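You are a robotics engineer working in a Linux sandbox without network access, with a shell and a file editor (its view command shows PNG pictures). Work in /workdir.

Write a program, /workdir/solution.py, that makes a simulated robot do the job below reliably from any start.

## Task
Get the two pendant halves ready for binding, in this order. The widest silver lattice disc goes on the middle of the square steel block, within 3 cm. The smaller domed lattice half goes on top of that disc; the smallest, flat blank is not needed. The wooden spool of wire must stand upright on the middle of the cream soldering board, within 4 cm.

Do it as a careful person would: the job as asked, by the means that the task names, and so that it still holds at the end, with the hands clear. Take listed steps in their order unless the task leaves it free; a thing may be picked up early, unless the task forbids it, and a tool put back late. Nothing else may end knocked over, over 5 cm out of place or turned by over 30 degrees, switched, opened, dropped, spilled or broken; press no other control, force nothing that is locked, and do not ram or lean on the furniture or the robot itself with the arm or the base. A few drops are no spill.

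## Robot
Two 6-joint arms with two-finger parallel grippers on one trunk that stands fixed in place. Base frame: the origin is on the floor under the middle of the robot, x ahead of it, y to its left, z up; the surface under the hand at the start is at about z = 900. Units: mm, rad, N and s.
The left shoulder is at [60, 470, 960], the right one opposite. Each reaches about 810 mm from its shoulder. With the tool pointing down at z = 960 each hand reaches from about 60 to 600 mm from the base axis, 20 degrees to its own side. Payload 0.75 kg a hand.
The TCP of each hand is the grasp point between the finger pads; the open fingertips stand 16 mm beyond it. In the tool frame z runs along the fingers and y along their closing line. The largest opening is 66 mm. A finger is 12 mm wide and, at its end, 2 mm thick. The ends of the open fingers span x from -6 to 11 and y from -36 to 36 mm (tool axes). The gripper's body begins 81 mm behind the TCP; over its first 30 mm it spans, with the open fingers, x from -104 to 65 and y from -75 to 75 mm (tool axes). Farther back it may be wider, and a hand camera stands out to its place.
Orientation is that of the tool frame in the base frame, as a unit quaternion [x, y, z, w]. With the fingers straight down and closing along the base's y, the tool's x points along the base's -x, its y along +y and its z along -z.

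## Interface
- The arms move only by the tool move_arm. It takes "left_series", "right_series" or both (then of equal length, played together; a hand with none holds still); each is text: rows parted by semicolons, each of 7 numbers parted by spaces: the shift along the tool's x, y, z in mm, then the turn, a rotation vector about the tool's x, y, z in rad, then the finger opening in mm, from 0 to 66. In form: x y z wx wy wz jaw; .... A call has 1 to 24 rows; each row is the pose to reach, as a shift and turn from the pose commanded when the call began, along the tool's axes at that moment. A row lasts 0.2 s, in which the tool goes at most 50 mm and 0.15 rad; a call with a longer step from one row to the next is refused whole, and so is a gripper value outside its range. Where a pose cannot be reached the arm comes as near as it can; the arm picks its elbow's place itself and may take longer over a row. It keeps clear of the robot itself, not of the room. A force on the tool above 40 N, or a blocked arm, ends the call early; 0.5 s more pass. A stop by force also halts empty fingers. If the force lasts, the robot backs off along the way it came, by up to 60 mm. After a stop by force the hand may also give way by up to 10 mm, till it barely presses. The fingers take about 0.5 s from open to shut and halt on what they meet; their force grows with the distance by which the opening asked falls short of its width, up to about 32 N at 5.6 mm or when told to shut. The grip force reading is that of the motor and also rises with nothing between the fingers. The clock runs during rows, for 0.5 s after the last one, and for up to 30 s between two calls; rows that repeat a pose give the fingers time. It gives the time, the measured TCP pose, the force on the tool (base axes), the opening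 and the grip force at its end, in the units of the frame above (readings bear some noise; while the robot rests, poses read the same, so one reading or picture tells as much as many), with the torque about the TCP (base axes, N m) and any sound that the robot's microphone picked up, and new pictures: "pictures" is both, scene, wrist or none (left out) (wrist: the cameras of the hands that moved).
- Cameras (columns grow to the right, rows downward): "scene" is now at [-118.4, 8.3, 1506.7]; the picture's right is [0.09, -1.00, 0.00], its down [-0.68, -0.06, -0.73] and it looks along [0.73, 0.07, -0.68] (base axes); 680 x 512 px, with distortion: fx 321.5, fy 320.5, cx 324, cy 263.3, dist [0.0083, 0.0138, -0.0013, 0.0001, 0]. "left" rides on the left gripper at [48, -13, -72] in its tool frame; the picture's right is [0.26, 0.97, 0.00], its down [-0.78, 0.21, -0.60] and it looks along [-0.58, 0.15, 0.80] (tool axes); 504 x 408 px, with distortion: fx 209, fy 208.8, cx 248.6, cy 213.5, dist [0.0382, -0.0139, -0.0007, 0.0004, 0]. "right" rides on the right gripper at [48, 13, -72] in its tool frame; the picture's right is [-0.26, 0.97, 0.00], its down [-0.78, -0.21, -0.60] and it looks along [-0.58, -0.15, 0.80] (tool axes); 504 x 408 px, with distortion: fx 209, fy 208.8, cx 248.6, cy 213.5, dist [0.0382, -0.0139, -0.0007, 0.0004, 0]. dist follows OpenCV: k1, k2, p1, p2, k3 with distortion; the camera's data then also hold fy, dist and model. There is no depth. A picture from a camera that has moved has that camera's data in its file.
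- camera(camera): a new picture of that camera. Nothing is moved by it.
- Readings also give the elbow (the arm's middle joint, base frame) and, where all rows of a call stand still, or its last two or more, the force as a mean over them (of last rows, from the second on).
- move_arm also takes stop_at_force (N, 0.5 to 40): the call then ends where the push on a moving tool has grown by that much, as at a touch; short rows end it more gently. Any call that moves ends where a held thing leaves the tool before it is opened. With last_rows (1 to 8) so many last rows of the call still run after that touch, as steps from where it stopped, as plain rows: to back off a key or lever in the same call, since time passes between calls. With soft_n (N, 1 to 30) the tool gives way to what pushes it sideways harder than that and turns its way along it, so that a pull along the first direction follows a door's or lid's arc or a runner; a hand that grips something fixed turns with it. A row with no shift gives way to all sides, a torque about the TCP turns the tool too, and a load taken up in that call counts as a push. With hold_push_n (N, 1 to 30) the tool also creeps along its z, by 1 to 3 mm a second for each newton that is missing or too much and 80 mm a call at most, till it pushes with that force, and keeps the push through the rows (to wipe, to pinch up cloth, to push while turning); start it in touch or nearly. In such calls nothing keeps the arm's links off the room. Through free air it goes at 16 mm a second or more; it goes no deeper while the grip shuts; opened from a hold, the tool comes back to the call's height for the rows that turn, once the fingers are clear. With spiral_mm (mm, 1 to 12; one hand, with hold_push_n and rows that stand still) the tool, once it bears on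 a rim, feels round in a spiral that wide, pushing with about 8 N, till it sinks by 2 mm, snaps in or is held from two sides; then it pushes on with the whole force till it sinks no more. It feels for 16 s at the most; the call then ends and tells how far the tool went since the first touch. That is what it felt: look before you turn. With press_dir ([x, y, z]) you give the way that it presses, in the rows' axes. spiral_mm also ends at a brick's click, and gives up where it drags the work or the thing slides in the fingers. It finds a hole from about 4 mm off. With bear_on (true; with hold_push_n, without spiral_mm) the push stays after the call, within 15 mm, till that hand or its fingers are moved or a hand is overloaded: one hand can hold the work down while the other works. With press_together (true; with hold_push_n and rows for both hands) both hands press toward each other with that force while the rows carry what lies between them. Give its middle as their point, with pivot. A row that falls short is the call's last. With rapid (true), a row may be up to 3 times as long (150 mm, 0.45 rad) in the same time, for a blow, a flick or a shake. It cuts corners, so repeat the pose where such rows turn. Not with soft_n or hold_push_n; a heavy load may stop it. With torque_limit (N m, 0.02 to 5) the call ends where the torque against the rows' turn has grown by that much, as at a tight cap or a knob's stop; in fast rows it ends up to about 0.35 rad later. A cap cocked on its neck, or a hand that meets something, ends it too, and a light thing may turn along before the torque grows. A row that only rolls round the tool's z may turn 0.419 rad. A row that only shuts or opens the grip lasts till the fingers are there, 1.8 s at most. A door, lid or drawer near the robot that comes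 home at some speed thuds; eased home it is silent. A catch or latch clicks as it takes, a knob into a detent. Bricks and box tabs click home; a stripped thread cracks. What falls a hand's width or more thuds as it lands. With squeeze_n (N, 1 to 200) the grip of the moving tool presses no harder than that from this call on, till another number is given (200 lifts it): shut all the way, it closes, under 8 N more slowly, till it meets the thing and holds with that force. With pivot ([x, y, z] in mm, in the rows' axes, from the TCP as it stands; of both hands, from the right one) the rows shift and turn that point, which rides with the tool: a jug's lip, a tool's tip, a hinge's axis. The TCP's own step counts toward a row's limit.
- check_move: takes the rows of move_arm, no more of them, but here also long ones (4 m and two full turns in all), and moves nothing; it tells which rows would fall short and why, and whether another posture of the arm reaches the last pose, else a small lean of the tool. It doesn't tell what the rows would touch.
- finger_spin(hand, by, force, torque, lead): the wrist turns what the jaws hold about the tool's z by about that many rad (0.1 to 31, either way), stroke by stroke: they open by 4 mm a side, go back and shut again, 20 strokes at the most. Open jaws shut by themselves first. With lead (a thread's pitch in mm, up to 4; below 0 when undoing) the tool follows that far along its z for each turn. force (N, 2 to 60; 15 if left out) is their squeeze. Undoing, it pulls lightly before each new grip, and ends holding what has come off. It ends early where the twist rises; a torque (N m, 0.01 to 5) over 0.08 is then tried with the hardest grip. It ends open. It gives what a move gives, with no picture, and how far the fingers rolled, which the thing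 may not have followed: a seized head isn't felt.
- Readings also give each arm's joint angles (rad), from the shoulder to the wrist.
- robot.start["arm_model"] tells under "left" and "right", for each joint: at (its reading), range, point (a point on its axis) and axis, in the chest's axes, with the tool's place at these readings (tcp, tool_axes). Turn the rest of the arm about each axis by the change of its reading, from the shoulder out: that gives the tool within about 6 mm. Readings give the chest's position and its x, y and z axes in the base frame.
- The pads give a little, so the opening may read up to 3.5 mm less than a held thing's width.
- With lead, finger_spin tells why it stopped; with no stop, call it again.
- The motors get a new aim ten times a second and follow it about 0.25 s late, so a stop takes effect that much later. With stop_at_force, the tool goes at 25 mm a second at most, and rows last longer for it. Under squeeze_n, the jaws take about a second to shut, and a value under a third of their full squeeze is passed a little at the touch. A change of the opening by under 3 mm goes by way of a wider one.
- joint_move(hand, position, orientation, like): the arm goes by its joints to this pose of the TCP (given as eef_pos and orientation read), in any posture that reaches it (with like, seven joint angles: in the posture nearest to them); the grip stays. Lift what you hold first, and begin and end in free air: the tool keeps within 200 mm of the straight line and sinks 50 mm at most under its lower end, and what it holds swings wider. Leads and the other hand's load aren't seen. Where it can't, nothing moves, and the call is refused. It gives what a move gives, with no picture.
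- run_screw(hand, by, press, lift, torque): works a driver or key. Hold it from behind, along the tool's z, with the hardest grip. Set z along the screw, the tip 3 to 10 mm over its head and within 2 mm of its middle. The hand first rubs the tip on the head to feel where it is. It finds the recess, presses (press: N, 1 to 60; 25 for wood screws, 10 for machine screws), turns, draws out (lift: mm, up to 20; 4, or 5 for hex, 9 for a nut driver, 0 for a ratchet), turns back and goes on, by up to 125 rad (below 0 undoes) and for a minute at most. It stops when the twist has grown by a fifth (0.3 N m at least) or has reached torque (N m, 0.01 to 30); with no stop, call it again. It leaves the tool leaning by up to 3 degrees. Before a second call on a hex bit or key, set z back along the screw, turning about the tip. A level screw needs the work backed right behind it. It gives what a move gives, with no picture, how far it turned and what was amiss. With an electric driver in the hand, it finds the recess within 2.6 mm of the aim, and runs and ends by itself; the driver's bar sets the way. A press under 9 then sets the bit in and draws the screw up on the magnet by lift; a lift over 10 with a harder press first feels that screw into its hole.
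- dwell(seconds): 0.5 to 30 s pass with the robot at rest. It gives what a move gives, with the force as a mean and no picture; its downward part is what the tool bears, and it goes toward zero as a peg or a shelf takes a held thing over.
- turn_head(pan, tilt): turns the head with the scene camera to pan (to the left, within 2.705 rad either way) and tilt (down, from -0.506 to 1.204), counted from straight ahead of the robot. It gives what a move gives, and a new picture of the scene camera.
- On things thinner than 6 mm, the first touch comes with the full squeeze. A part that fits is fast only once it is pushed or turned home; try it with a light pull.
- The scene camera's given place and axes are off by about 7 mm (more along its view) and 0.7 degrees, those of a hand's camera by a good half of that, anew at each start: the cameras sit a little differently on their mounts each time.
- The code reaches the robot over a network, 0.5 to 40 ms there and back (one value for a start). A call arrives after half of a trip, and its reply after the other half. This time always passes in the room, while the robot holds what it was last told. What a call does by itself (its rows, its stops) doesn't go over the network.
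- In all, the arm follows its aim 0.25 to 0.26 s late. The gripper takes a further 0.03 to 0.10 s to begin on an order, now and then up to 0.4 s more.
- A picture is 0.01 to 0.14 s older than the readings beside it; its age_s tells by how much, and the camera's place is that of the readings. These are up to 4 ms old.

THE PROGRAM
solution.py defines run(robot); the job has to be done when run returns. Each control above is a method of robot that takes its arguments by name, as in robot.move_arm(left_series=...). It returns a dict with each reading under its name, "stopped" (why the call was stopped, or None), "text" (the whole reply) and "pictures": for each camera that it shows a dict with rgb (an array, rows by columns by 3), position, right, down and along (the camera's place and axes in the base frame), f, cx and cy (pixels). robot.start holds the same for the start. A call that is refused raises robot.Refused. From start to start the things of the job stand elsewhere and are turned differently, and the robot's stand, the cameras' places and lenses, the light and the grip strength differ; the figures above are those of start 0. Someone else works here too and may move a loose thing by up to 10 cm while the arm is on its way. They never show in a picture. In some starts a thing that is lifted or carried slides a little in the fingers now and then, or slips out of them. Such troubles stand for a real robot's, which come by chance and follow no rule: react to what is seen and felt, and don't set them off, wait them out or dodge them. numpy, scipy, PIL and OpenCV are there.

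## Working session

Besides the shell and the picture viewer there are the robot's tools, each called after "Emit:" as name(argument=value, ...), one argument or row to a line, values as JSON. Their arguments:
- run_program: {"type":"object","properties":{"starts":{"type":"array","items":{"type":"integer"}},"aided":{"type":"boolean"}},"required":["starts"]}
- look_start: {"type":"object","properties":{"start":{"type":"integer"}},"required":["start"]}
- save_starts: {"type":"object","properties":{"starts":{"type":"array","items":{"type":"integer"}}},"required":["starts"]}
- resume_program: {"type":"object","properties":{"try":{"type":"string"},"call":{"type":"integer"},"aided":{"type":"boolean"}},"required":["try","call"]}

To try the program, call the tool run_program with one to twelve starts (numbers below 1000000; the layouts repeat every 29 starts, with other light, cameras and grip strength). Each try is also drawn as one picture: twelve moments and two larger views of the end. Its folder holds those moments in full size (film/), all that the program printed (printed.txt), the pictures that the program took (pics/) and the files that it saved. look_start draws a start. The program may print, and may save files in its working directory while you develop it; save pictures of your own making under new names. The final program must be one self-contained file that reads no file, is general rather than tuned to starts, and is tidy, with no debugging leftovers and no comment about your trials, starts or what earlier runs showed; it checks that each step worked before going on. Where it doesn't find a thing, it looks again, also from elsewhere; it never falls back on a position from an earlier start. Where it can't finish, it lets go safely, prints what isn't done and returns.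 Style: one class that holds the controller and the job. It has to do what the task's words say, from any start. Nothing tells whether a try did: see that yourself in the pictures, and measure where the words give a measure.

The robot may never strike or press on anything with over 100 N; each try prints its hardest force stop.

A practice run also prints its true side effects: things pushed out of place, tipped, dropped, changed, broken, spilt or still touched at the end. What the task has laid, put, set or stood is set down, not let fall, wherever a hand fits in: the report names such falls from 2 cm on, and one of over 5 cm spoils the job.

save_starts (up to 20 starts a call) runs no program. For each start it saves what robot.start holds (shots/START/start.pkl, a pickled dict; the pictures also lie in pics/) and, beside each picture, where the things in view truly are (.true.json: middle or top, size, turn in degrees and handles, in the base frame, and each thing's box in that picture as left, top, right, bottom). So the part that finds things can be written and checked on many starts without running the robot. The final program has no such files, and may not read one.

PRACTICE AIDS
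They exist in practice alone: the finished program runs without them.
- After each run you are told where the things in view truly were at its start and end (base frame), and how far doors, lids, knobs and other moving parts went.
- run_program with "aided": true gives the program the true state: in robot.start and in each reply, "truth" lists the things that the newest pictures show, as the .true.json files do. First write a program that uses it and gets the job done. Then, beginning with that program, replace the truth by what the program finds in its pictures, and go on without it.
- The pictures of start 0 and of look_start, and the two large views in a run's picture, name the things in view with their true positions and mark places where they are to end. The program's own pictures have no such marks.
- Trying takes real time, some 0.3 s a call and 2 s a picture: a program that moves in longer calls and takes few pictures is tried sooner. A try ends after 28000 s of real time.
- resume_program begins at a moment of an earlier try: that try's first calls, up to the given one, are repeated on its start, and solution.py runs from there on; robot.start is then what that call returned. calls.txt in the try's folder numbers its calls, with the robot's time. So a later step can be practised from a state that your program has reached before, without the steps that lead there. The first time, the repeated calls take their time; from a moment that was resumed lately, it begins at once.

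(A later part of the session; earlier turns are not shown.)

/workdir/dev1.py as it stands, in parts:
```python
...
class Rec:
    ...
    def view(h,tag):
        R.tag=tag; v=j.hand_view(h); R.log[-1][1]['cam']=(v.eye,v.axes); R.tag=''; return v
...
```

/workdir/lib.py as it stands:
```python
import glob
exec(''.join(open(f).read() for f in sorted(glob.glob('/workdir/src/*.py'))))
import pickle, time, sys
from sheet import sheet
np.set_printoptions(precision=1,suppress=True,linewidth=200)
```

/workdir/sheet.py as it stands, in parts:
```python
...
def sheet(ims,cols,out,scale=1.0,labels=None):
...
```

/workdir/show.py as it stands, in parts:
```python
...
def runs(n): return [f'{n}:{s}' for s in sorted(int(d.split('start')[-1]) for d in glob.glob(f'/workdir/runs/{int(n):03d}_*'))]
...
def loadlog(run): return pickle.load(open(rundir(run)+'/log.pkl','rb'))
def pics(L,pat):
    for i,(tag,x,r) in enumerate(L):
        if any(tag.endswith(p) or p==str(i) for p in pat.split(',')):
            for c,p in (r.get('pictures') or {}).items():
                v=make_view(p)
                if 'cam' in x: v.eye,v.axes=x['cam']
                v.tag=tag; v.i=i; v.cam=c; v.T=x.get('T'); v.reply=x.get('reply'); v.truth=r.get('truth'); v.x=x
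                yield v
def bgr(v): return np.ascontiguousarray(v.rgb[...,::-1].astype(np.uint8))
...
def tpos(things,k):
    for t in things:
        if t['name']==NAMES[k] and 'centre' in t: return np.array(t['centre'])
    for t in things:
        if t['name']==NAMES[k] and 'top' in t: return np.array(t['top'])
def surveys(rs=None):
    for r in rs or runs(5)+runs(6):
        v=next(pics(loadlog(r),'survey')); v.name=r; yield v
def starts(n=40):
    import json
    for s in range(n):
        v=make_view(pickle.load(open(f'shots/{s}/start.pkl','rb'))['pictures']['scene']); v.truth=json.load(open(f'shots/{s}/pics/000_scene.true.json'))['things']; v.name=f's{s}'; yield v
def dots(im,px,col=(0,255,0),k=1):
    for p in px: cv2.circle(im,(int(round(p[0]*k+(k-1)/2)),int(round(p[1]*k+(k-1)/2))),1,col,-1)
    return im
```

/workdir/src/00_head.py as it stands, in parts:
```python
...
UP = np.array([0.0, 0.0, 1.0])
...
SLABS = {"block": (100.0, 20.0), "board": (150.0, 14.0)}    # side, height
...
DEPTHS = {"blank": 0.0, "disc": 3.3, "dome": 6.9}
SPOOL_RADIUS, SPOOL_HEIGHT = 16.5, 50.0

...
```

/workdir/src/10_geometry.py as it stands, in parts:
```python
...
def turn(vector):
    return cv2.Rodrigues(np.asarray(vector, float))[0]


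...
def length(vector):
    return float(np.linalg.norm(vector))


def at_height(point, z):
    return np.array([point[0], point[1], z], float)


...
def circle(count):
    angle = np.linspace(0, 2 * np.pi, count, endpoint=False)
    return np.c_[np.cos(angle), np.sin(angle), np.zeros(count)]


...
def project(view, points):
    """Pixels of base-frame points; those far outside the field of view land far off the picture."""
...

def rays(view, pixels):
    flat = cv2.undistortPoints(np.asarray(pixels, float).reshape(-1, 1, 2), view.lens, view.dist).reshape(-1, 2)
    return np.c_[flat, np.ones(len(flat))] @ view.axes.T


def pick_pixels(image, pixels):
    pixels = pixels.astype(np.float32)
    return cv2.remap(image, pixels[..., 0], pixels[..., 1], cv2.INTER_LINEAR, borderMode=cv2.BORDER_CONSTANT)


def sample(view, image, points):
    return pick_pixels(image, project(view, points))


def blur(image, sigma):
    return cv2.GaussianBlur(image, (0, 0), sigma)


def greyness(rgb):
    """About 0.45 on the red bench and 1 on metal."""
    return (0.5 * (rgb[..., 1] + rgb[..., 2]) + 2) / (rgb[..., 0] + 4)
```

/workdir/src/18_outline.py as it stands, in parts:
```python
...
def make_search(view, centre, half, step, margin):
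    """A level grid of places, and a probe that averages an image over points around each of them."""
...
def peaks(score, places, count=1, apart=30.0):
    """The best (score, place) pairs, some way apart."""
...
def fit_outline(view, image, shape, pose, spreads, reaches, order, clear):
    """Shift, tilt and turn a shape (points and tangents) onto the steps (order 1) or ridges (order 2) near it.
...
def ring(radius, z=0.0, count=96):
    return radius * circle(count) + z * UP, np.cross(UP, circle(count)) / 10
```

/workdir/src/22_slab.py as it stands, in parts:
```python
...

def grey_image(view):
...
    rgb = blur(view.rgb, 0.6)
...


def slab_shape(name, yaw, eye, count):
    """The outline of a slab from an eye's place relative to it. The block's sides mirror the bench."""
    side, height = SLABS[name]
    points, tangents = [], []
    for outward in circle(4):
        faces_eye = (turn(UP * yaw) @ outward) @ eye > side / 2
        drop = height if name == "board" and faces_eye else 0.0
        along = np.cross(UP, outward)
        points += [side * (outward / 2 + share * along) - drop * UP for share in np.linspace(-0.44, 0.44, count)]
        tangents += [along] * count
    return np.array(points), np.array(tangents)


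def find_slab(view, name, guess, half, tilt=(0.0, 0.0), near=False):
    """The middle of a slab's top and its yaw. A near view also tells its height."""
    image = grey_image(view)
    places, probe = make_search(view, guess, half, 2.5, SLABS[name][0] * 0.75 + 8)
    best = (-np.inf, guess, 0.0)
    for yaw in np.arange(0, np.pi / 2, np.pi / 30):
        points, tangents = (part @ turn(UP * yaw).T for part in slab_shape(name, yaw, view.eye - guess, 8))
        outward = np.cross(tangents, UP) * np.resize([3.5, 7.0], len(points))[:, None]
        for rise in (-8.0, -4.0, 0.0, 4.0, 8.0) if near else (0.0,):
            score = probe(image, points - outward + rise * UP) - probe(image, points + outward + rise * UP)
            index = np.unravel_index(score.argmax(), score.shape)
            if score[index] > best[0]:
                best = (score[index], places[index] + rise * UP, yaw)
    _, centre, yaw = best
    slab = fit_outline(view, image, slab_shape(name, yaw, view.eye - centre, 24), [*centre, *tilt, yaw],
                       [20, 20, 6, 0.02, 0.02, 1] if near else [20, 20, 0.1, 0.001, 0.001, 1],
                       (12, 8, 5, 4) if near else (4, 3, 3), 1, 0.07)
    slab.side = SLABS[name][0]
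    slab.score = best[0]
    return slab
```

View /workdir/v/a.png

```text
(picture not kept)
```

```bash
cd /workdir && ls src && python3 - <<'EOF'
p='/workdir/src/22_slab.py'; s=open(p).read()
a=s.index('def grey_image'); b=s.index('def slab_shape')
s=s[:a]+'''def grey_image(view):
    """About 0.4 on grey or cream, -0.4 on the red bench and 0 where it is too dark to tell."""
    rgb = blur(view.rgb, 0.6)
    return np.clip(np.log(greyness(rgb) / 0.68), -0.5, 0.4) * np.clip((rgb.max(-1) - 15) / 30, 0, 1)


'''+s[b:]
s=s.replace("(4, 3, 3), 1, 0.2)","(4, 3, 3), 1, 0.07)")
open(p,'w').write(s)
EOF
cat > src/24_spool.py <<'EOF'


# ------------------------------------------------------------------- spool

def tan_image(view):
    """High on bare wood, lower on grey and lowest on the red bench."""
    return np.log(blur(view.rgb, 0.7) + 12) @ np.array([-0.4, 1.0, -0.6], np.float32)


def search_spool(view, guess, half, rises=(0.0,), count=1):
    """The best (score, foot) for a standing spool: a wooden round on top of a grey body and a wooden foot."""
    tan, grey = tan_image(view), grey_image(view)
    places, probe = make_search(view, guess, half, 2.0, 34)
    toward = at_height(view.eye - guess, 0) / length((view.eye - guess)[:2])
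    across = np.cross(UP, toward)
    best = []
    for rise in rises:
        top = (SPOOL_HEIGHT + rise) * UP
        face = np.sort([probe(tan, top + part) for part in np.split(11 * circle(12), 4)], 0)[:3].mean(0)
        around = np.sort([probe(tan, top + part) for part in np.split(27 * circle(24), 8)], 0)[-3:].mean(0)
        body = np.array([12 * toward + side * across + (z + rise) * UP for side in (-6, 0, 6) for z in (14, 22, 30)])
        foot = [16 * toward + side * across + (2 + rise) * UP for side in (-8, -3, 3, 8)]
        beside = [probe(grey, body - 12 * toward + side * 27 * across) for side in (-1, 1)]
        wire = probe(tan, body)
        score = np.minimum(face - around, face - wire) + 0.15 * (probe(grey, body) - np.maximum(*beside)) \
            + 0.3 * np.minimum(probe(tan, foot) - wire, 0.05)
        best += peaks(score, places, count)
    return sorted(best, key=lambda peak: -peak[0])[:count]


def search_lattices(view, centre, half, count):
    """The (score, place) of small grey rounds on the bench."""
    grey = grey_image(view)
    places, probe = make_search(view, centre, half, 2.0, 30)
    inner = np.sort([probe(grey, part) for part in np.split(13 * circle(24), 8)], 0)[:4].mean(0)
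    outer = np.sort([probe(grey, part) for part in np.split(27 * circle(24), 8)], 0)[3:-1].mean(0)
    return peaks(inner - outer, places, count)
EOF
cat > t9.py <<'EOF'
from show import *
import itertools
for v in itertools.chain(surveys(),starts(40)):
    t=time.time(); o=[]
    for n in SLABS:
        s=find_slab(v,n,np.array([490,50,900+SLABS[n][1]]),(300,480))
        tp=tpos(v.truth,n)
        o+=[None if tp is None else round(length((s.centre-tp)[:2])),round(float(s.score),2),round(s.seen,2),'|']
    P=search_spool(v,np.array([490,50,900.]),(300,480),count=2); tp=tpos(v.truth,'spool')
    o+=['sp',None if tp is None else round(length((P[0][1]-tp)[:2])),round(P[0][0],2),round(P[1][0],2),'|']
    for sc,p in search_lattices(v,np.array([490,50,903.]),(300,500),5):
        k=[k for k in ('disc','dome','blank','spool') if tpos(v.truth,k) is not None and length((tpos(v.truth,k)-p)[:2])<(60 if k=='spool' else 32)]
        o+=[f"{k[0] if k else p[:2].astype(int)}:{sc:.2f}"]
    print(v.name,*o)
EOF
python3 t9.py
```

```text
00_head.py
10_geometry.py
12_arm.py
15_fingers.py
18_outline.py
20_rim.py
22_slab.py
50_control.py
5:1 17 0.54 1.0 | 6 0.43 0.55 | sp 15 0.14 0.1 | [ 496 -390]:0.50 disc:0.47 dome:0.47 spool:0.37 spool:0.30
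6:0 5 0.47 0.64 | 4 0.53 1.0 | sp 472 0.19 0.17 | dome:0.49 [ 624 -266]:0.43 [756  66]:0.40 disc:0.38 spool:0.30
6:2 18 0.47 0.55 | 14 0.43 1.0 | sp 12 0.14 0.06 | dome:0.45 [ 594 -404]:0.43 disc:0.37 spool:0.37 spool:0.28
6:3 17 0.45 0.55 | 14 0.46 0.98 | sp 19 0.17 0.12 | dome:0.48 [ 564 -340]:0.47 disc:0.45 spool:0.41 [712  96]:0.37
6:4 4 0.53 1.0 | 9 0.45 1.0 | sp 6 0.14 0.08 | dome:0.51 disc:0.49 [ 572 -426]:0.42 [676 -68]:0.33 spool:0.23
6:5 19 0.5 0.53 | 8 0.44 0.91 | sp 11 0.12 0.11 | disc:0.54 [658 478]:0.52 dome:0.47 [656 538]:0.37 spool:0.25
6:6 7 0.49 0.76 | 11 0.51 0.92 | sp 552 0.21 0.18 | dome:0.58 disc:0.46 spool:0.46 [ 548 -238]:0.41 spool:0.26
6:7 6 0.52 0.97 | 0 0.44 0.97 | sp 4 0.16 0.08 | dome:0.57 [ 606 -354]:0.45 disc:0.45 spool:0.40 spool:0.27
6:8 13 0.46 0.61 | 9 0.44 1.0 | sp 11 0.15 0.08 | dome:0.47 disc:0.42 [ 588 -352]:0.41 [748  64]:0.32 spool:0.30
6:9 14 0.5 1.0 | 5 0.41 0.94 | sp 11 0.11 0.09 | dome:0.48 [ 512 -328]:0.47 disc:0.40 spool:0.28 spool:0.25
6:12 25 0.5 1.0 | 29 0.29 0.5 | sp 21 0.15 0.12 | [722 538]:0.48 disc:0.44 dome:0.42 [ 630 -412]:0.37 spool:0.34
6:17 11 0.44 0.5 | 12 0.35 0.99 | sp 18 0.15 0.1 | [698 484]:0.48 disc:0.47 dome:0.45 [696 546]:0.38 [ 696 -214]:0.27
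6:22 2 0.42 0.5 | 3 0.46 1.0 | sp 6 0.15 0.09 | dome:0.53 disc:0.46 [ 612 -426]:0.40 [658  -4]:0.32 spool:0.26
s0 4 0.46 0.72 | 4 0.52 1.0 | sp 472 0.18 0.16 | dome:0.52 disc:0.42 [ 622 -266]:0.42 [756  66]:0.40 spool:0.28
s1 17 0.55 1.0 | 5 0.39 0.55 | sp 414 0.11 0.09 | [ 496 -388]:0.51 disc:0.45 dome:0.45 [524  -4]:0.37 [526 -70]:0.36
s2 15 0.45 0.52 | 14 0.4 0.99 | sp 105 0.08 0.07 | dome:0.45 disc:0.42 [542 -90]:0.35 [ 598 -404]:0.28 [578 426]:0.20
s3 16 0.41 0.59 | 14 0.45 0.95 | sp 518 0.16 0.1 | dome:0.51 disc:0.44 [544 -28]:0.41 [544  32]:0.37 [764 162]:0.21
s4 4 0.45 0.85 | 8 0.41 1.0 | sp 379 0.08 0.07 | dome:0.52 disc:0.51 [ 572 -424]:0.43 [ 574 -166]:0.30 spool:0.28
s5 19 0.51 0.54 | 9 0.41 0.92 | sp 684 0.13 0.09 | disc:0.52 [654 478]:0.51 dome:0.46 [650 536]:0.39 [ 482 -100]:0.37
s6 8 0.49 0.77 | 11 0.5 0.93 | sp 552 0.21 0.17 | dome:0.56 disc:0.47 spool:0.44 blank:0.40 spool:0.24
s7 7 0.52 0.92 | 0 0.41 0.99 | sp 4 0.17 0.09 | dome:0.55 [ 606 -354]:0.46 disc:0.42 spool:0.38 [582 -78]:0.34
s8 12 0.45 0.64 | 8 0.46 1.0 | sp 11 0.15 0.07 | dome:0.48 blank:0.43 disc:0.39 [746  64]:0.31 spool:0.29
s9 16 0.5 1.0 | 8 0.38 0.94 | sp 372 0.09 0.09 | dome:0.47 [ 510 -326]:0.46 disc:0.42 spool:0.30 spool:0.22
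s10 29 0.28 0.5 | 7 0.43 0.84 | sp 20 0.17 0.1 | dome:0.44 [ 570 -382]:0.43 disc:0.42 [586 250]:0.37 spool:0.35
s11 2 0.53 0.53 | 8 0.46 0.94 | sp 9 0.2 0.11 | dome:0.50 disc:0.44 spool:0.39 [564 -46]:0.39 [556  20]:0.38
s12 230 0.26 0.34 | 18 0.2 0.45 | sp 21 0.14 0.13 | [480 174]:0.54 disc:0.46 dome:0.43 [480 100]:0.38 spool:0.34
s13 11 0.35 0.74 | 13 0.35 0.78 | sp 302 0.1 0.1 | blank:0.48 disc:0.45 dome:0.43 spool:0.31 spool:0.25
s14 6 0.55 1.0 | 9 0.42 1.0 | sp 481 0.17 0.09 | disc:0.53 dome:0.42 [554  22]:0.35 [556 -38]:0.33 [756 242]:0.22
s15 6 0.45 0.94 | 2 0.47 1.0 | sp 1 0.14 0.08 | [ 572 -392]:0.49 dome:0.48 disc:0.44 [636 236]:0.38 [ 508 -124]:0.32
s16 2 0.49 1.0 | 6 0.4 0.99 | sp 8 0.17 0.13 | [ 570 -298]:0.47 dome:0.45 [756  92]:0.39 disc:0.39 [568 -92]:0.37
s17 11 0.37 0.49 | 11 0.31 1.0 | sp 346 0.09 0.08 | [526 142]:0.58 dome:0.46 disc:0.41 [528  64]:0.40 [ 572 -242]:0.32
s18 404 0.26 0.5 | 13 0.35 0.69 | sp 184 0.09 0.09 | [484 200]:0.49 dome:0.48 disc:0.47 [492 124]:0.41 [ 552 -448]:0.39
s19 1 0.37 0.57 | 5 0.35 0.75 | sp 6 0.15 0.09 | [508 208]:0.58 [ 476 -448]:0.49 dome:0.46 disc:0.43 [592 -90]:0.36
s20 2 0.52 0.72 | 6 0.46 1.0 | sp 7 0.19 0.11 | dome:0.53 blank:0.43 disc:0.43 [704 222]:0.38 spool:0.36
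s21 5 0.46 0.76 | 3 0.52 1.0 | sp 5 0.14 0.1 | dome:0.56 blank:0.44 disc:0.40 spool:0.31 spool:0.30
s22 6 0.42 0.45 | 4 0.39 0.92 | sp 10 0.17 0.08 | dome:0.56 disc:0.45 [ 614 -428]:0.39 [662  -2]:0.33 [524 -94]:0.31
s23 1 0.32 0.62 | 4 0.37 1.0 | sp 169 0.08 0.07 | dome:0.46 disc:0.45 [514 -84]:0.33 [520 -16]:0.32 [750 146]:0.24
s24 4 0.45 0.5 | 8 0.49 0.98 | sp 56 0.08 0.07 | dome:0.52 [568 -56]:0.39 [ 520 -354]:0.39 disc:0.33 [560   8]:0.28
s25 340 0.28 0.48 | 7 0.43 0.98 | sp 168 0.1 0.09 | dome:0.52 [506 136]:0.48 [ 604 -358]:0.41 [510  64]:0.39 disc:0.35
s26 19 0.36 0.57 | 12 0.44 0.99 | sp 322 0.09 0.07 | disc:0.48 blank:0.48 dome:0.47 [534 -70]:0.33 [534   6]:0.32
s27 17 0.46 0.5 | 18 0.43 1.0 | sp 24 0.15 0.1 | dome:0.51 blank:0.50 disc:0.46 [644  38]:0.37 spool:0.29
s28 2 0.29 0.55 | 4 0.35 1.0 | sp 3 0.11 0.08 | [554  88]:0.49 dome:0.47 disc:0.45 [ 596 -234]:0.32 spool:0.27
s29 7 0.43 0.74 | 7 0.44 1.0 | sp 459 0.21 0.14 | dome:0.52 [ 608 -256]:0.44 disc:0.40 [742  66]:0.38 [616 462]:0.37
s30 12 0.58 1.0 | 4 0.41 0.56 | sp 417 0.09 0.09 | [ 494 -390]:0.54 dome:0.48 disc:0.47 [552 230]:0.43 [512 -86]:0.38
s31 10 0.47 0.91 | 8 0.4 0.93 | sp 93 0.08 0.08 | dome:0.41 disc:0.37 [554 -82]:0.36 [586 228]:0.35 [ 586 -394]:0.24
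s32 4 0.49 0.72 | 3 0.43 1.0 | sp 103 0.1 0.1 | dome:0.51 disc:0.46 [548 -40]:0.43 [544  24]:0.38 [638 244]:0.30
s33 8 0.5 0.98 | 6 0.43 1.0 | sp 133 0.08 0.06 | dome:0.54 disc:0.51 [ 568 -426]:0.43 [ 570 -164]:0.37 [558 -92]:0.37
s34 8 0.38 0.52 | 5 0.41 1.0 | sp 660 0.13 0.09 | [680 502]:0.50 disc:0.48 dome:0.46 [508 -90]:0.31 spool:0.26
s35 29 0.42 0.5 | 14 0.51 0.71 | sp 579 0.2 0.19 | dome:0.54 disc:0.47 spool:0.45 blank:0.40 [ 202 -442]:0.30
s36 7 0.43 0.53 | 6 0.37 0.97 | sp 84 0.09 0.09 | dome:0.50 disc:0.40 [594 -50]:0.38 spool:0.36 [582 376]:0.28
s37 6 0.44 0.5 | 3 0.42 1.0 | sp 118 0.08 0.07 | dome:0.49 disc:0.48 [568  12]:0.32 [586 -58]:0.31 [612 300]:0.27
s38 10 0.46 0.77 | 5 0.38 1.0 | sp 384 0.12 0.12 | dome:0.53 disc:0.51 blank:0.46 [636 294]:0.28 spool:0.28
s39 15 0.48 1.0 | 12 0.38 0.99 | sp 13 0.14 0.08 | disc:0.43 dome:0.42 [ 562 -366]:0.41 spool:0.35 [536 -34]:0.32
```

```bash
cd /workdir && python3 - <<'EOF'
from show import *
v=next(surveys(['6:5']))
for t in v.truth:
    if 'block' in t['name'] or 'board' in t['name'] or 'spool' in t['name'] or 'dish' in t['name'] or 'file' in t['name']: print(t)
ims=[]
for v in surveys(['5:1','6:5','6:12','6:0']):
    im=cv2.resize(bgr(v),None,fx=3,fy=3,interpolation=cv2.INTER_CUBIC)
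    for n in SLABS:
        s=find_slab(v,n,np.array([490,50,900+SLABS[n][1]]),(300,480)); dots(im,s.pixels,k=3)
    P=search_spool(v,np.array([490,50,900.]),(300,480),count=2)
    for sc,p in P: dots(im,project(v,p+ring(16,50,12)[0]),(255,255,0),3)
    ims.append(im[190*3:345*3,230*3:510*3])
sheet(ims,2,'v/a.png',1)
EOF
```

```text
{'name': 'steel bench block', 'top': [525.0, 55.0, 920.0], 'size': [80.0, 80.0], 'yaw': -62.0}
{'name': 'binding wire spool', 'centre': [535.0, -152.0, 925.0], 'size': [33.0, 33.0, 50.0], 'yaw': 45.0, 'tilt': 0, 'foot_top_z': [900.0, 950.0]}
{'name': 'soldering board', 'top': [343.0, -154.0, 914.0], 'size': [120.0, 120.0], 'yaw': 116.0}
```

View /workdir/v/a.png

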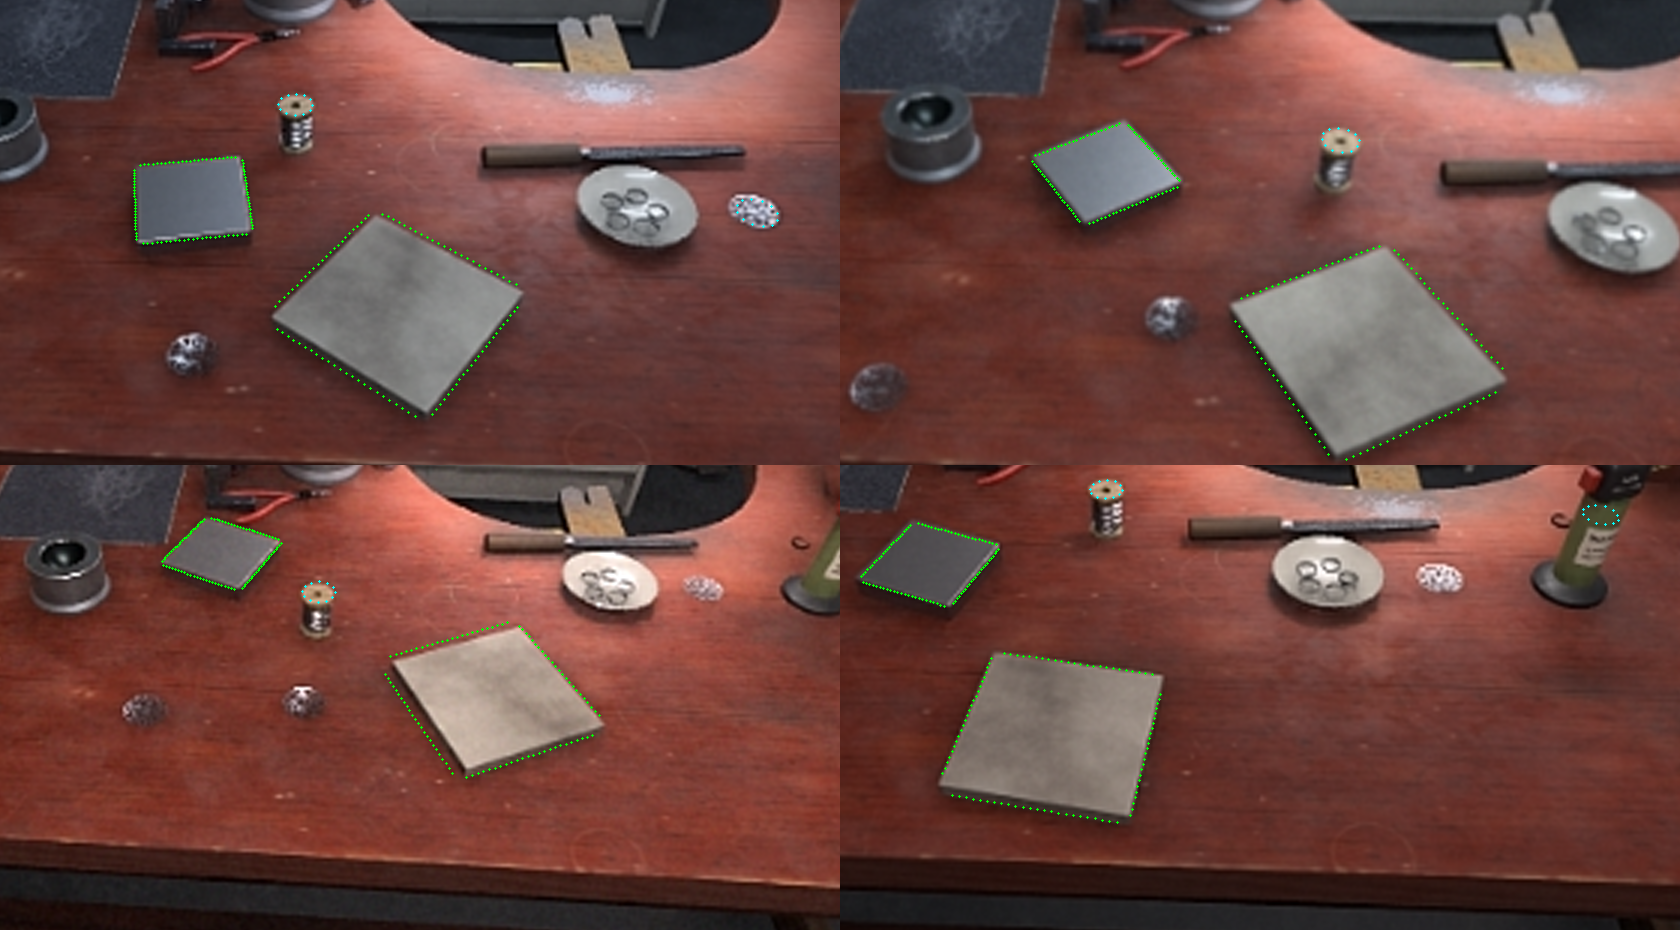

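```bash
cd /workdir && cat > t11.py <<'EOF'
from show import *
import itertools
res={'block':[],'board':[]}
SLABS['block']=(95.,20.); SLABS['board']=(145.,14.)
for v in itertools.chain(surveys()):
    o=[]
    for n in SLABS:
        s=find_slab(v,n,np.array([490,50,900+SLABS[n][1]]),(300,480))
        f=fit_outline(v,s.image,slab_shape(n,s.yaw,v.eye-s.centre,24),[*s.centre,0,0,s.yaw],[200,200,200,.001,.001,1],(4,3,2,2),1,0.07)
        size=SLABS[n][0]*(v.eye[2]-900-SLABS[n][1])/(v.eye[2]-f.centre[2]); o+=[round(size,1),round(f.seen,2)]
    tp=tpos(v.truth,'spool'); sc,p=search_spool(v,at_height(tp,900),30)[0]
    c=sample(v,v.rgb,(p+ring(10,50,12)[0])[None])[0].mean(0); b=sample(v,v.rgb,(p+ring(30,50,12)[0])[None])[0]; b=np.median(b,0); w=sample(v,blur(v.rgb,3),s.centre[None,None])[0,0]
    f=lambda c:np.round(-np.diff(np.log(c+12))*100)
    print(v.name,*o,c,f(c),f(b),f(w),v.eye.round())
EOF
python3 t11.py
```

```text
5:1 100.8 1.0 146.1 1.0 [167.9 151.2 132.1] [10. 12.] [59.  6.] [0. 1.] [-121.    4. 1502.]
6:0 105.5 1.0 151.7 1.0 [188.6 158.2 129.7] [16. 18.] [60. 16.] [10.  7.] [-121.    4. 1502.]
6:2 105.9 1.0 148.6 1.0 [174.3 140.2 113.5] [20. 19.] [62. 13.] [13.  7.] [-121.    5. 1502.]
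6:3 106.3 1.0 148.2 0.9 [160.3 132.4 107.1] [18. 19.] [62. 13.] [9. 7.] [-121.    4. 1502.]
6:4 102.3 1.0 148.8 1.0 [246.8 211.9 173.7] [15. 19.] [52. 19.] [10. 11.] [-121.    4. 1502.]
6:5 104.8 1.0 147.8 1.0 [193.7 176.2 152.8] [ 9. 13.] [44.  5.] [1. 3.] [-121.    4. 1502.]
6:6 103.7 0.76 147.7 0.94 [136.1 114.8  93.1] [16. 19.] [59. 15.] [6. 6.] [-121.    4. 1502.]
6:7 103.2 1.0 148.8 0.95 [170.8 145.5 119.1] [15. 18.] [62.  8.] [7. 6.] [-121.    4. 1502.]
6:8 105.1 1.0 150.0 1.0 [200.2 176.2 153.9] [12. 13.] [43.  7.] [2. 1.] [-121.    4. 1502.]
6:9 102.7 1.0 149.6 0.93 [220.1 172.2 142.4] [23. 18.] [54. 12.] [14.  9.] [-121.    4. 1502.]
6:12 100.3 1.0 140.2 0.93 [192.9 155.  123.4] [20. 21.] [65. 13.] [11.  9.] [-118.    5. 1499.]
6:17 106.9 1.0 149.9 0.77 [248.6 227.6 204.8] [ 8. 10.] [45.  4.] [4. 3.] [-121.    4. 1502.]
6:22 106.0 1.0 151.1 0.78 [165.4 139.7 114.5] [16. 18.] [57.  8.] [7. 7.] [-121.    4. 1502.]
```

```bash
cd /workdir && cat > src/22_slab.py <<'EOF'


# --------------------------------------------------------- block and board

def grey_image(view):
    """About 0.4 on grey or cream, -0.4 on the red bench and 0 where it is too dark to tell."""
    rgb = blur(view.rgb, 0.6)
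    return np.clip(np.log(greyness(rgb) / 0.68), -0.5, 0.4) * np.clip((rgb.max(-1) - 15) / 30, 0, 1)


def slab_shape(name, yaw, eye, count):
    """The outline of a slab from an eye's place relative to it. The block's sides mirror the bench."""
    side, height = SLABS[name]
    points, tangents = [], []
    for outward in circle(4):
        faces_eye = (turn(UP * yaw) @ outward) @ eye > side / 2
        drop = height if name == "board" and faces_eye else 0.0
        along = np.cross(UP, outward)
        points += [side * (outward / 2 + share * along) - drop * UP for share in np.linspace(-0.44, 0.44, count)]
        tangents += [along] * count
    return np.array(points), np.array(tangents)


def find_slab(view, name, guess, half, near):
    """The middle of a slab's top and its yaw. Only a near view tells its height too."""
    image = grey_image(view)
    places, probe = make_search(view, guess, half, 2.5, SLABS[name][0] * 0.75 + 8)
    best = (-np.inf, guess, 0.0)
    for yaw in np.arange(0, np.pi / 2, np.pi / 30):
        points, tangents = (part @ turn(UP * yaw).T for part in slab_shape(name, yaw, view.eye - guess, 8))
        outward = np.cross(tangents, UP) * np.resize([4.0, 8.0], len(points))[:, None]
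        for rise in (-12, -8, -4, 0, 4, 8, 12) if near else (-25, 0, 25):
            score = probe(image, points - outward + rise * UP) - probe(image, points + outward + rise * UP)
            index = np.unravel_index(score.argmax(), score.shape)
            if score[index] > best[0]:
                best = (score[index], places[index] + rise * UP, yaw)
    score, centre, yaw = best
    spreads, reaches = ([20, 20, 8, 0.02, 0.02, 1], (12, 8, 5, 5)) if near else ([50, 50, 50, 1e-3, 1e-3, 1], (4, 3))
    slab = fit_outline(view, image, slab_shape(name, yaw, view.eye - centre, 24), [*centre, 0, 0, yaw],
                       spreads, reaches, 1, 0.07)
    if not near:
        slab.centre = along_sight(view, slab.centre, guess[2])
    slab.side, slab.score = SLABS[name][0], score
    return slab
EOF
python3 - <<'EOF'
p='/workdir/src/10_geometry.py'; s=open(p).read()
a=s.index('def rays'); b=s.index('def pick_pixels')
s=s[:a]+'''def along_sight(view, point, z):
    """The point at this height that the camera sees in line with the given one."""
    return view.eye + (point - view.eye) * (z - view.eye[2]) / (point[2] - view.eye[2])


'''+s[b:]
open(p,'w').write(s)
EOF
cat > src/24_spool.py <<'EOF'


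# ------------------------------------------------------------------- spool

def log_colours(view):
    """Redness, yellowness and brightness, as logarithms so that a colour cast only offsets them."""
    red, green, blue = np.moveaxis(np.log(blur(view.rgb, 0.6) + 12), -1, 0)
    return red - green, green - blue, (red + green) / 2


def search_spool(view, guess, half, rises=(0.0,), count=1):
    """The best (score, foot) for a standing spool: a light wooden round with a hole, over dark wire."""
    redness, yellowness, brightness = log_colours(view)
    places, probe = make_search(view, guess, half, 2.0, 34)
    toward = at_height(view.eye - guess, 0) / length((view.eye - guess)[:2])
    across = np.cross(UP, toward)

    def hue(points):
        return probe(redness, points) + 1j * probe(yellowness, points)

    best = []
    for rise in rises:
        top = (SPOOL_HEIGHT + rise) * UP
        flange = top + 10.5 * circle(12)
        wire = np.array([12 * toward + side * across + (z + rise) * UP for side in (-8, 0, 8) for z in (14, 24, 34)])
        face, light = hue(flange), probe(brightness, flange)
        around = np.sort([np.abs(hue(top + part) - face) for part in np.split(26 * circle(24), 8)], 0)
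        signs = [2.0 - np.abs(face - WOOD_HUE) / 0.1,
                 around[1:4].mean(0) / 0.12,
                 (face.imag - hue(wire).imag) / 0.08,
                 (light - probe(brightness, wire)) / 0.5,
                 (light - probe(brightness, [top])) / 0.2]
        best += peaks(np.min(signs, 0) + 0.25 * np.minimum(signs, 1.5).mean(0), places + rise * UP, count)
    return sorted(best, key=lambda peak: -peak[0])[:count]


def search_lattices(view, centre, half, count):
    """The (score, place) of small grey rounds on the bench."""
    grey = grey_image(view)
    places, probe = make_search(view, centre, half, 2.0, 30)
    inner = np.sort([probe(grey, part) for part in np.split(13 * circle(24), 8)], 0)[:4].mean(0)
    outer = np.sort([probe(grey, part) for part in np.split(27 * circle(24), 8)], 0)[3:-1].mean(0)
    return peaks(inner - outer, places, count)
EOF
sed -i 's/^SPOOL_RADIUS, SPOOL_HEIGHT = 16.5, 50.0/SPOOL_RADIUS, SPOOL_HEIGHT = 16.5, 50.0\nWOOD_HUE = 0.15 + 0.17j            # log(red \/ green) + i log(green \/ blue)/' src/00_head.py
cat > t9.py <<'EOF'
from show import *
import itertools
def allsurveys():
    for r in runs(5)+runs(6):
        V=list(pics(loadlog(r),'survey'))
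        for v in ([V[0],V[-1]] if len(V)>2 else V[:1]): v.name=f'{r}.{v.i}'; yield v
for v in itertools.chain(allsurveys(),starts(40)):
    t=time.time(); o=[]
    if v.name[0]!='s':
      for n in SLABS:
        s=find_slab(v,n,np.array([490,50,900+SLABS[n][1]]),(300,480),False)
        tp=tpos(v.truth,n)
        o+=[None if tp is None else round(length((s.centre-tp)[:2])),round(float(s.score),2),round(s.seen,2),'|']
    P=search_spool(v,np.array([490,50,900.]),(300,480),count=2); tp=tpos(v.truth,'spool')
    o+=[None if tp is None else round(length((P[0][1]-tp)[:2])),round(P[0][0],2),round(P[1][0],2)]
    print(v.name,*o,end='\n' if v.name[0]!='s' else '; ')
EOF
python3 t9.py
```

```text
5:1.4 17 0.58 1.0 | 8 0.49 1.0 | 15 1.7 0.64
5:1.101 17 0.58 1.0 | 8 0.49 1.0 | 1 1.18 0.61
6:0.3 8 0.56 1.0 | 5 0.56 1.0 | 12 1.97 1.3
6:0.98 7 0.56 1.0 | 5 0.56 1.0 | 14 1.5 1.35
6:2.4 16 0.57 1.0 | 14 0.46 1.0 | 12 1.6 1.11
6:3.4 18 0.59 1.0 | 14 0.51 0.98 | 19 1.63 0.68
6:4.3 4 0.59 1.0 | 9 0.53 1.0 | 7 1.96 0.55
6:4.78 4 0.6 1.0 | 9 0.53 1.0 | 8 1.75 0.54
6:5.3 16 0.56 1.0 | 9 0.46 1.0 | 11 1.7 0.63
6:6.3 7 0.54 0.97 | 11 0.55 1.0 | 625 1.66 1.26
6:7.3 5 0.58 1.0 | 0 0.47 0.99 | 2 1.71 0.99
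6:7.98 5 0.58 1.0 | 0 0.47 1.0 | 10 1.26 1.03
6:8.3 11 0.54 1.0 | 9 0.48 1.0 | 11 1.85 1.26
6:9.4 14 0.56 1.0 | 6 0.45 0.94 | 14 1.52 0.78
6:12.3 25 0.53 1.0 | 25 0.44 1.0 | 24 1.51 0.71
6:12.95 25 0.53 1.0 | 25 0.44 1.0 | 17 1.39 0.75
6:17.3 14 0.56 1.0 | 12 0.46 1.0 | 18 1.64 0.93
6:22.4 4 0.55 1.0 | 3 0.49 0.99 | 4 1.44 1.05
s0 12 1.98 1.43; s1 439 1.54 1.33; s2 522 0.83 0.64; s3 18 1.71 0.92; s4 543 1.89 1.26; s5 560 1.39 1.11; s6 622 1.6 1.34; s7 4 1.9 1.09; s8 9 1.89 1.18; s9 374 0.76 0.65; s10 23 1.57 0.8; s11 5 1.58 0.92; s12 23 1.55 0.78; s13 15 1.92 0.59; s14 483 0.9 0.78; s15 505 1.81 1.59; s16 6 1.19 1.01; s17 16 1.09 0.88; s18 208 0.73 0.69; s19 7 1.78 0.67; s20 8 1.6 1.36; s21 1 1.67 0.74; s22 10 1.42 1.01; s23 502 1.2 0.81; s24 13 1.03 0.88; s25 627 0.89 0.84; s26 572 1.1 0.98; s27 25 1.91 0.93; s28 2 1.84 0.86; s29 9 1.7 1.33; s30 427 1.49 1.47; s31 479 1.47 0.65; s32 6 1.83 1.29; s33 530 0.71 0.6; s34 548 1.21 0.95; s35 25 1.4 1.16; s36 452 1.52 1.21; s37 8 1.52 1.02; s38 2 1.6 0.86; s39 15 1.58 0.74; 
```

```bash
cd /workdir && cat >> show.py <<'EOF'
def allsurveys(rs=None):
    for r in rs or runs(5)+runs(6):
        V=list(pics(loadlog(r),'survey'))
        for v in ([V[0],V[-1]] if len(V)>2 else V[:1]): v.name=f'{r}.{v.i}'; yield v
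def crop(v,p,r=16,k=4):
    u,w=project(v,p).round().astype(int); im=cv2.copyMakeBorder(bgr(v),r,r,r,r,0)[w:w+2*r,u:u+2*r]; return cv2.resize(im,None,fx=k,fy=k,interpolation=cv2.INTER_CUBIC)
EOF
cat > t12.py <<'EOF'
from show import *
import itertools
G=[];B=[]
for v in itertools.chain(allsurveys(),starts(40)):
    tp=tpos(v.truth,'spool')
    for sc,p in search_spool(v,np.array([490,50,900.]),(300,480),count=3):
        (G if tp is not None and length((p-tp)[:2])<30 else B).append((sc,crop(v,p+30*UP),v.name))
G.sort(key=lambda a:a[0]); B.sort(key=lambda a:-a[0]); A=G[:20]+B[:20]
sheet([a[1] for a in A],10,'v/a.png',1,[f'{a[2]} {a[0]:.2f}' for a in A])
EOF
python3 t12.py
```

```text
(no output)
```

View /workdir/v/a.png

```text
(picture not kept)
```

```bash
cd /workdir && python3 - <<'EOF'
p='/workdir/src/24_spool.py'; s=open(p).read()
a=s.index('def search_spool'); b=s.index('def search_lattices')
s=s[:a]+'''def search_spool(view, guess, half, rises=(0.0,), count=1):
    """The best (score, foot) for a standing spool: a wooden round with a hole, over glinting grey wire."""
    redness, yellowness, brightness = log_colours(view)
    glint = blur(np.abs(brightness - blur(brightness, 5 * view.lens[0, 0] / length(view.eye - guess))), 1.0)
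    places, probe = make_search(view, guess, half, 2.0, 34)
    toward = at_height(view.eye - guess, 0) / length((view.eye - guess)[:2])
    across = np.cross(UP, toward)

    def hue(points):
        return probe(redness, points) + 1j * probe(yellowness, points)

    best = []
    for rise in rises:
        top = (SPOOL_HEIGHT + rise) * UP
        flange = top + 10 * circle(12)
        wire = np.array([12 * toward + side * across + (z + rise) * UP for side in (-8, 0, 8) for z in (14, 24, 34)])
        quarters = np.array([hue(part) for part in np.split(flange, 4)])
        face, body = quarters.mean(0), hue(wire)
        around = np.sort([np.abs(hue(top + part) - face) for part in np.split(26 * circle(24), 8)], 0)
        signs = [2.2 - np.abs(quarters - WOOD_HUE).max(0) / 0.13,
                 around[1:4].mean(0) / 0.1,
                 (face - body).imag / 0.07,
                 2.5 - np.abs(body) / 0.2,
                 probe(glint, wire) / 0.12,
                 (probe(brightness, flange) - probe(brightness, [top])) / 0.15]
        best += peaks(np.min(signs, 0) + 0.25 * np.minimum(signs, 2.0).mean(0), places + rise * UP, count)
    return sorted(best, key=lambda peak: -peak[0])[:count]


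'''+s[b:]
open(p,'w').write(s)
EOF
python3 t12.py
```

```text
(no output)
```

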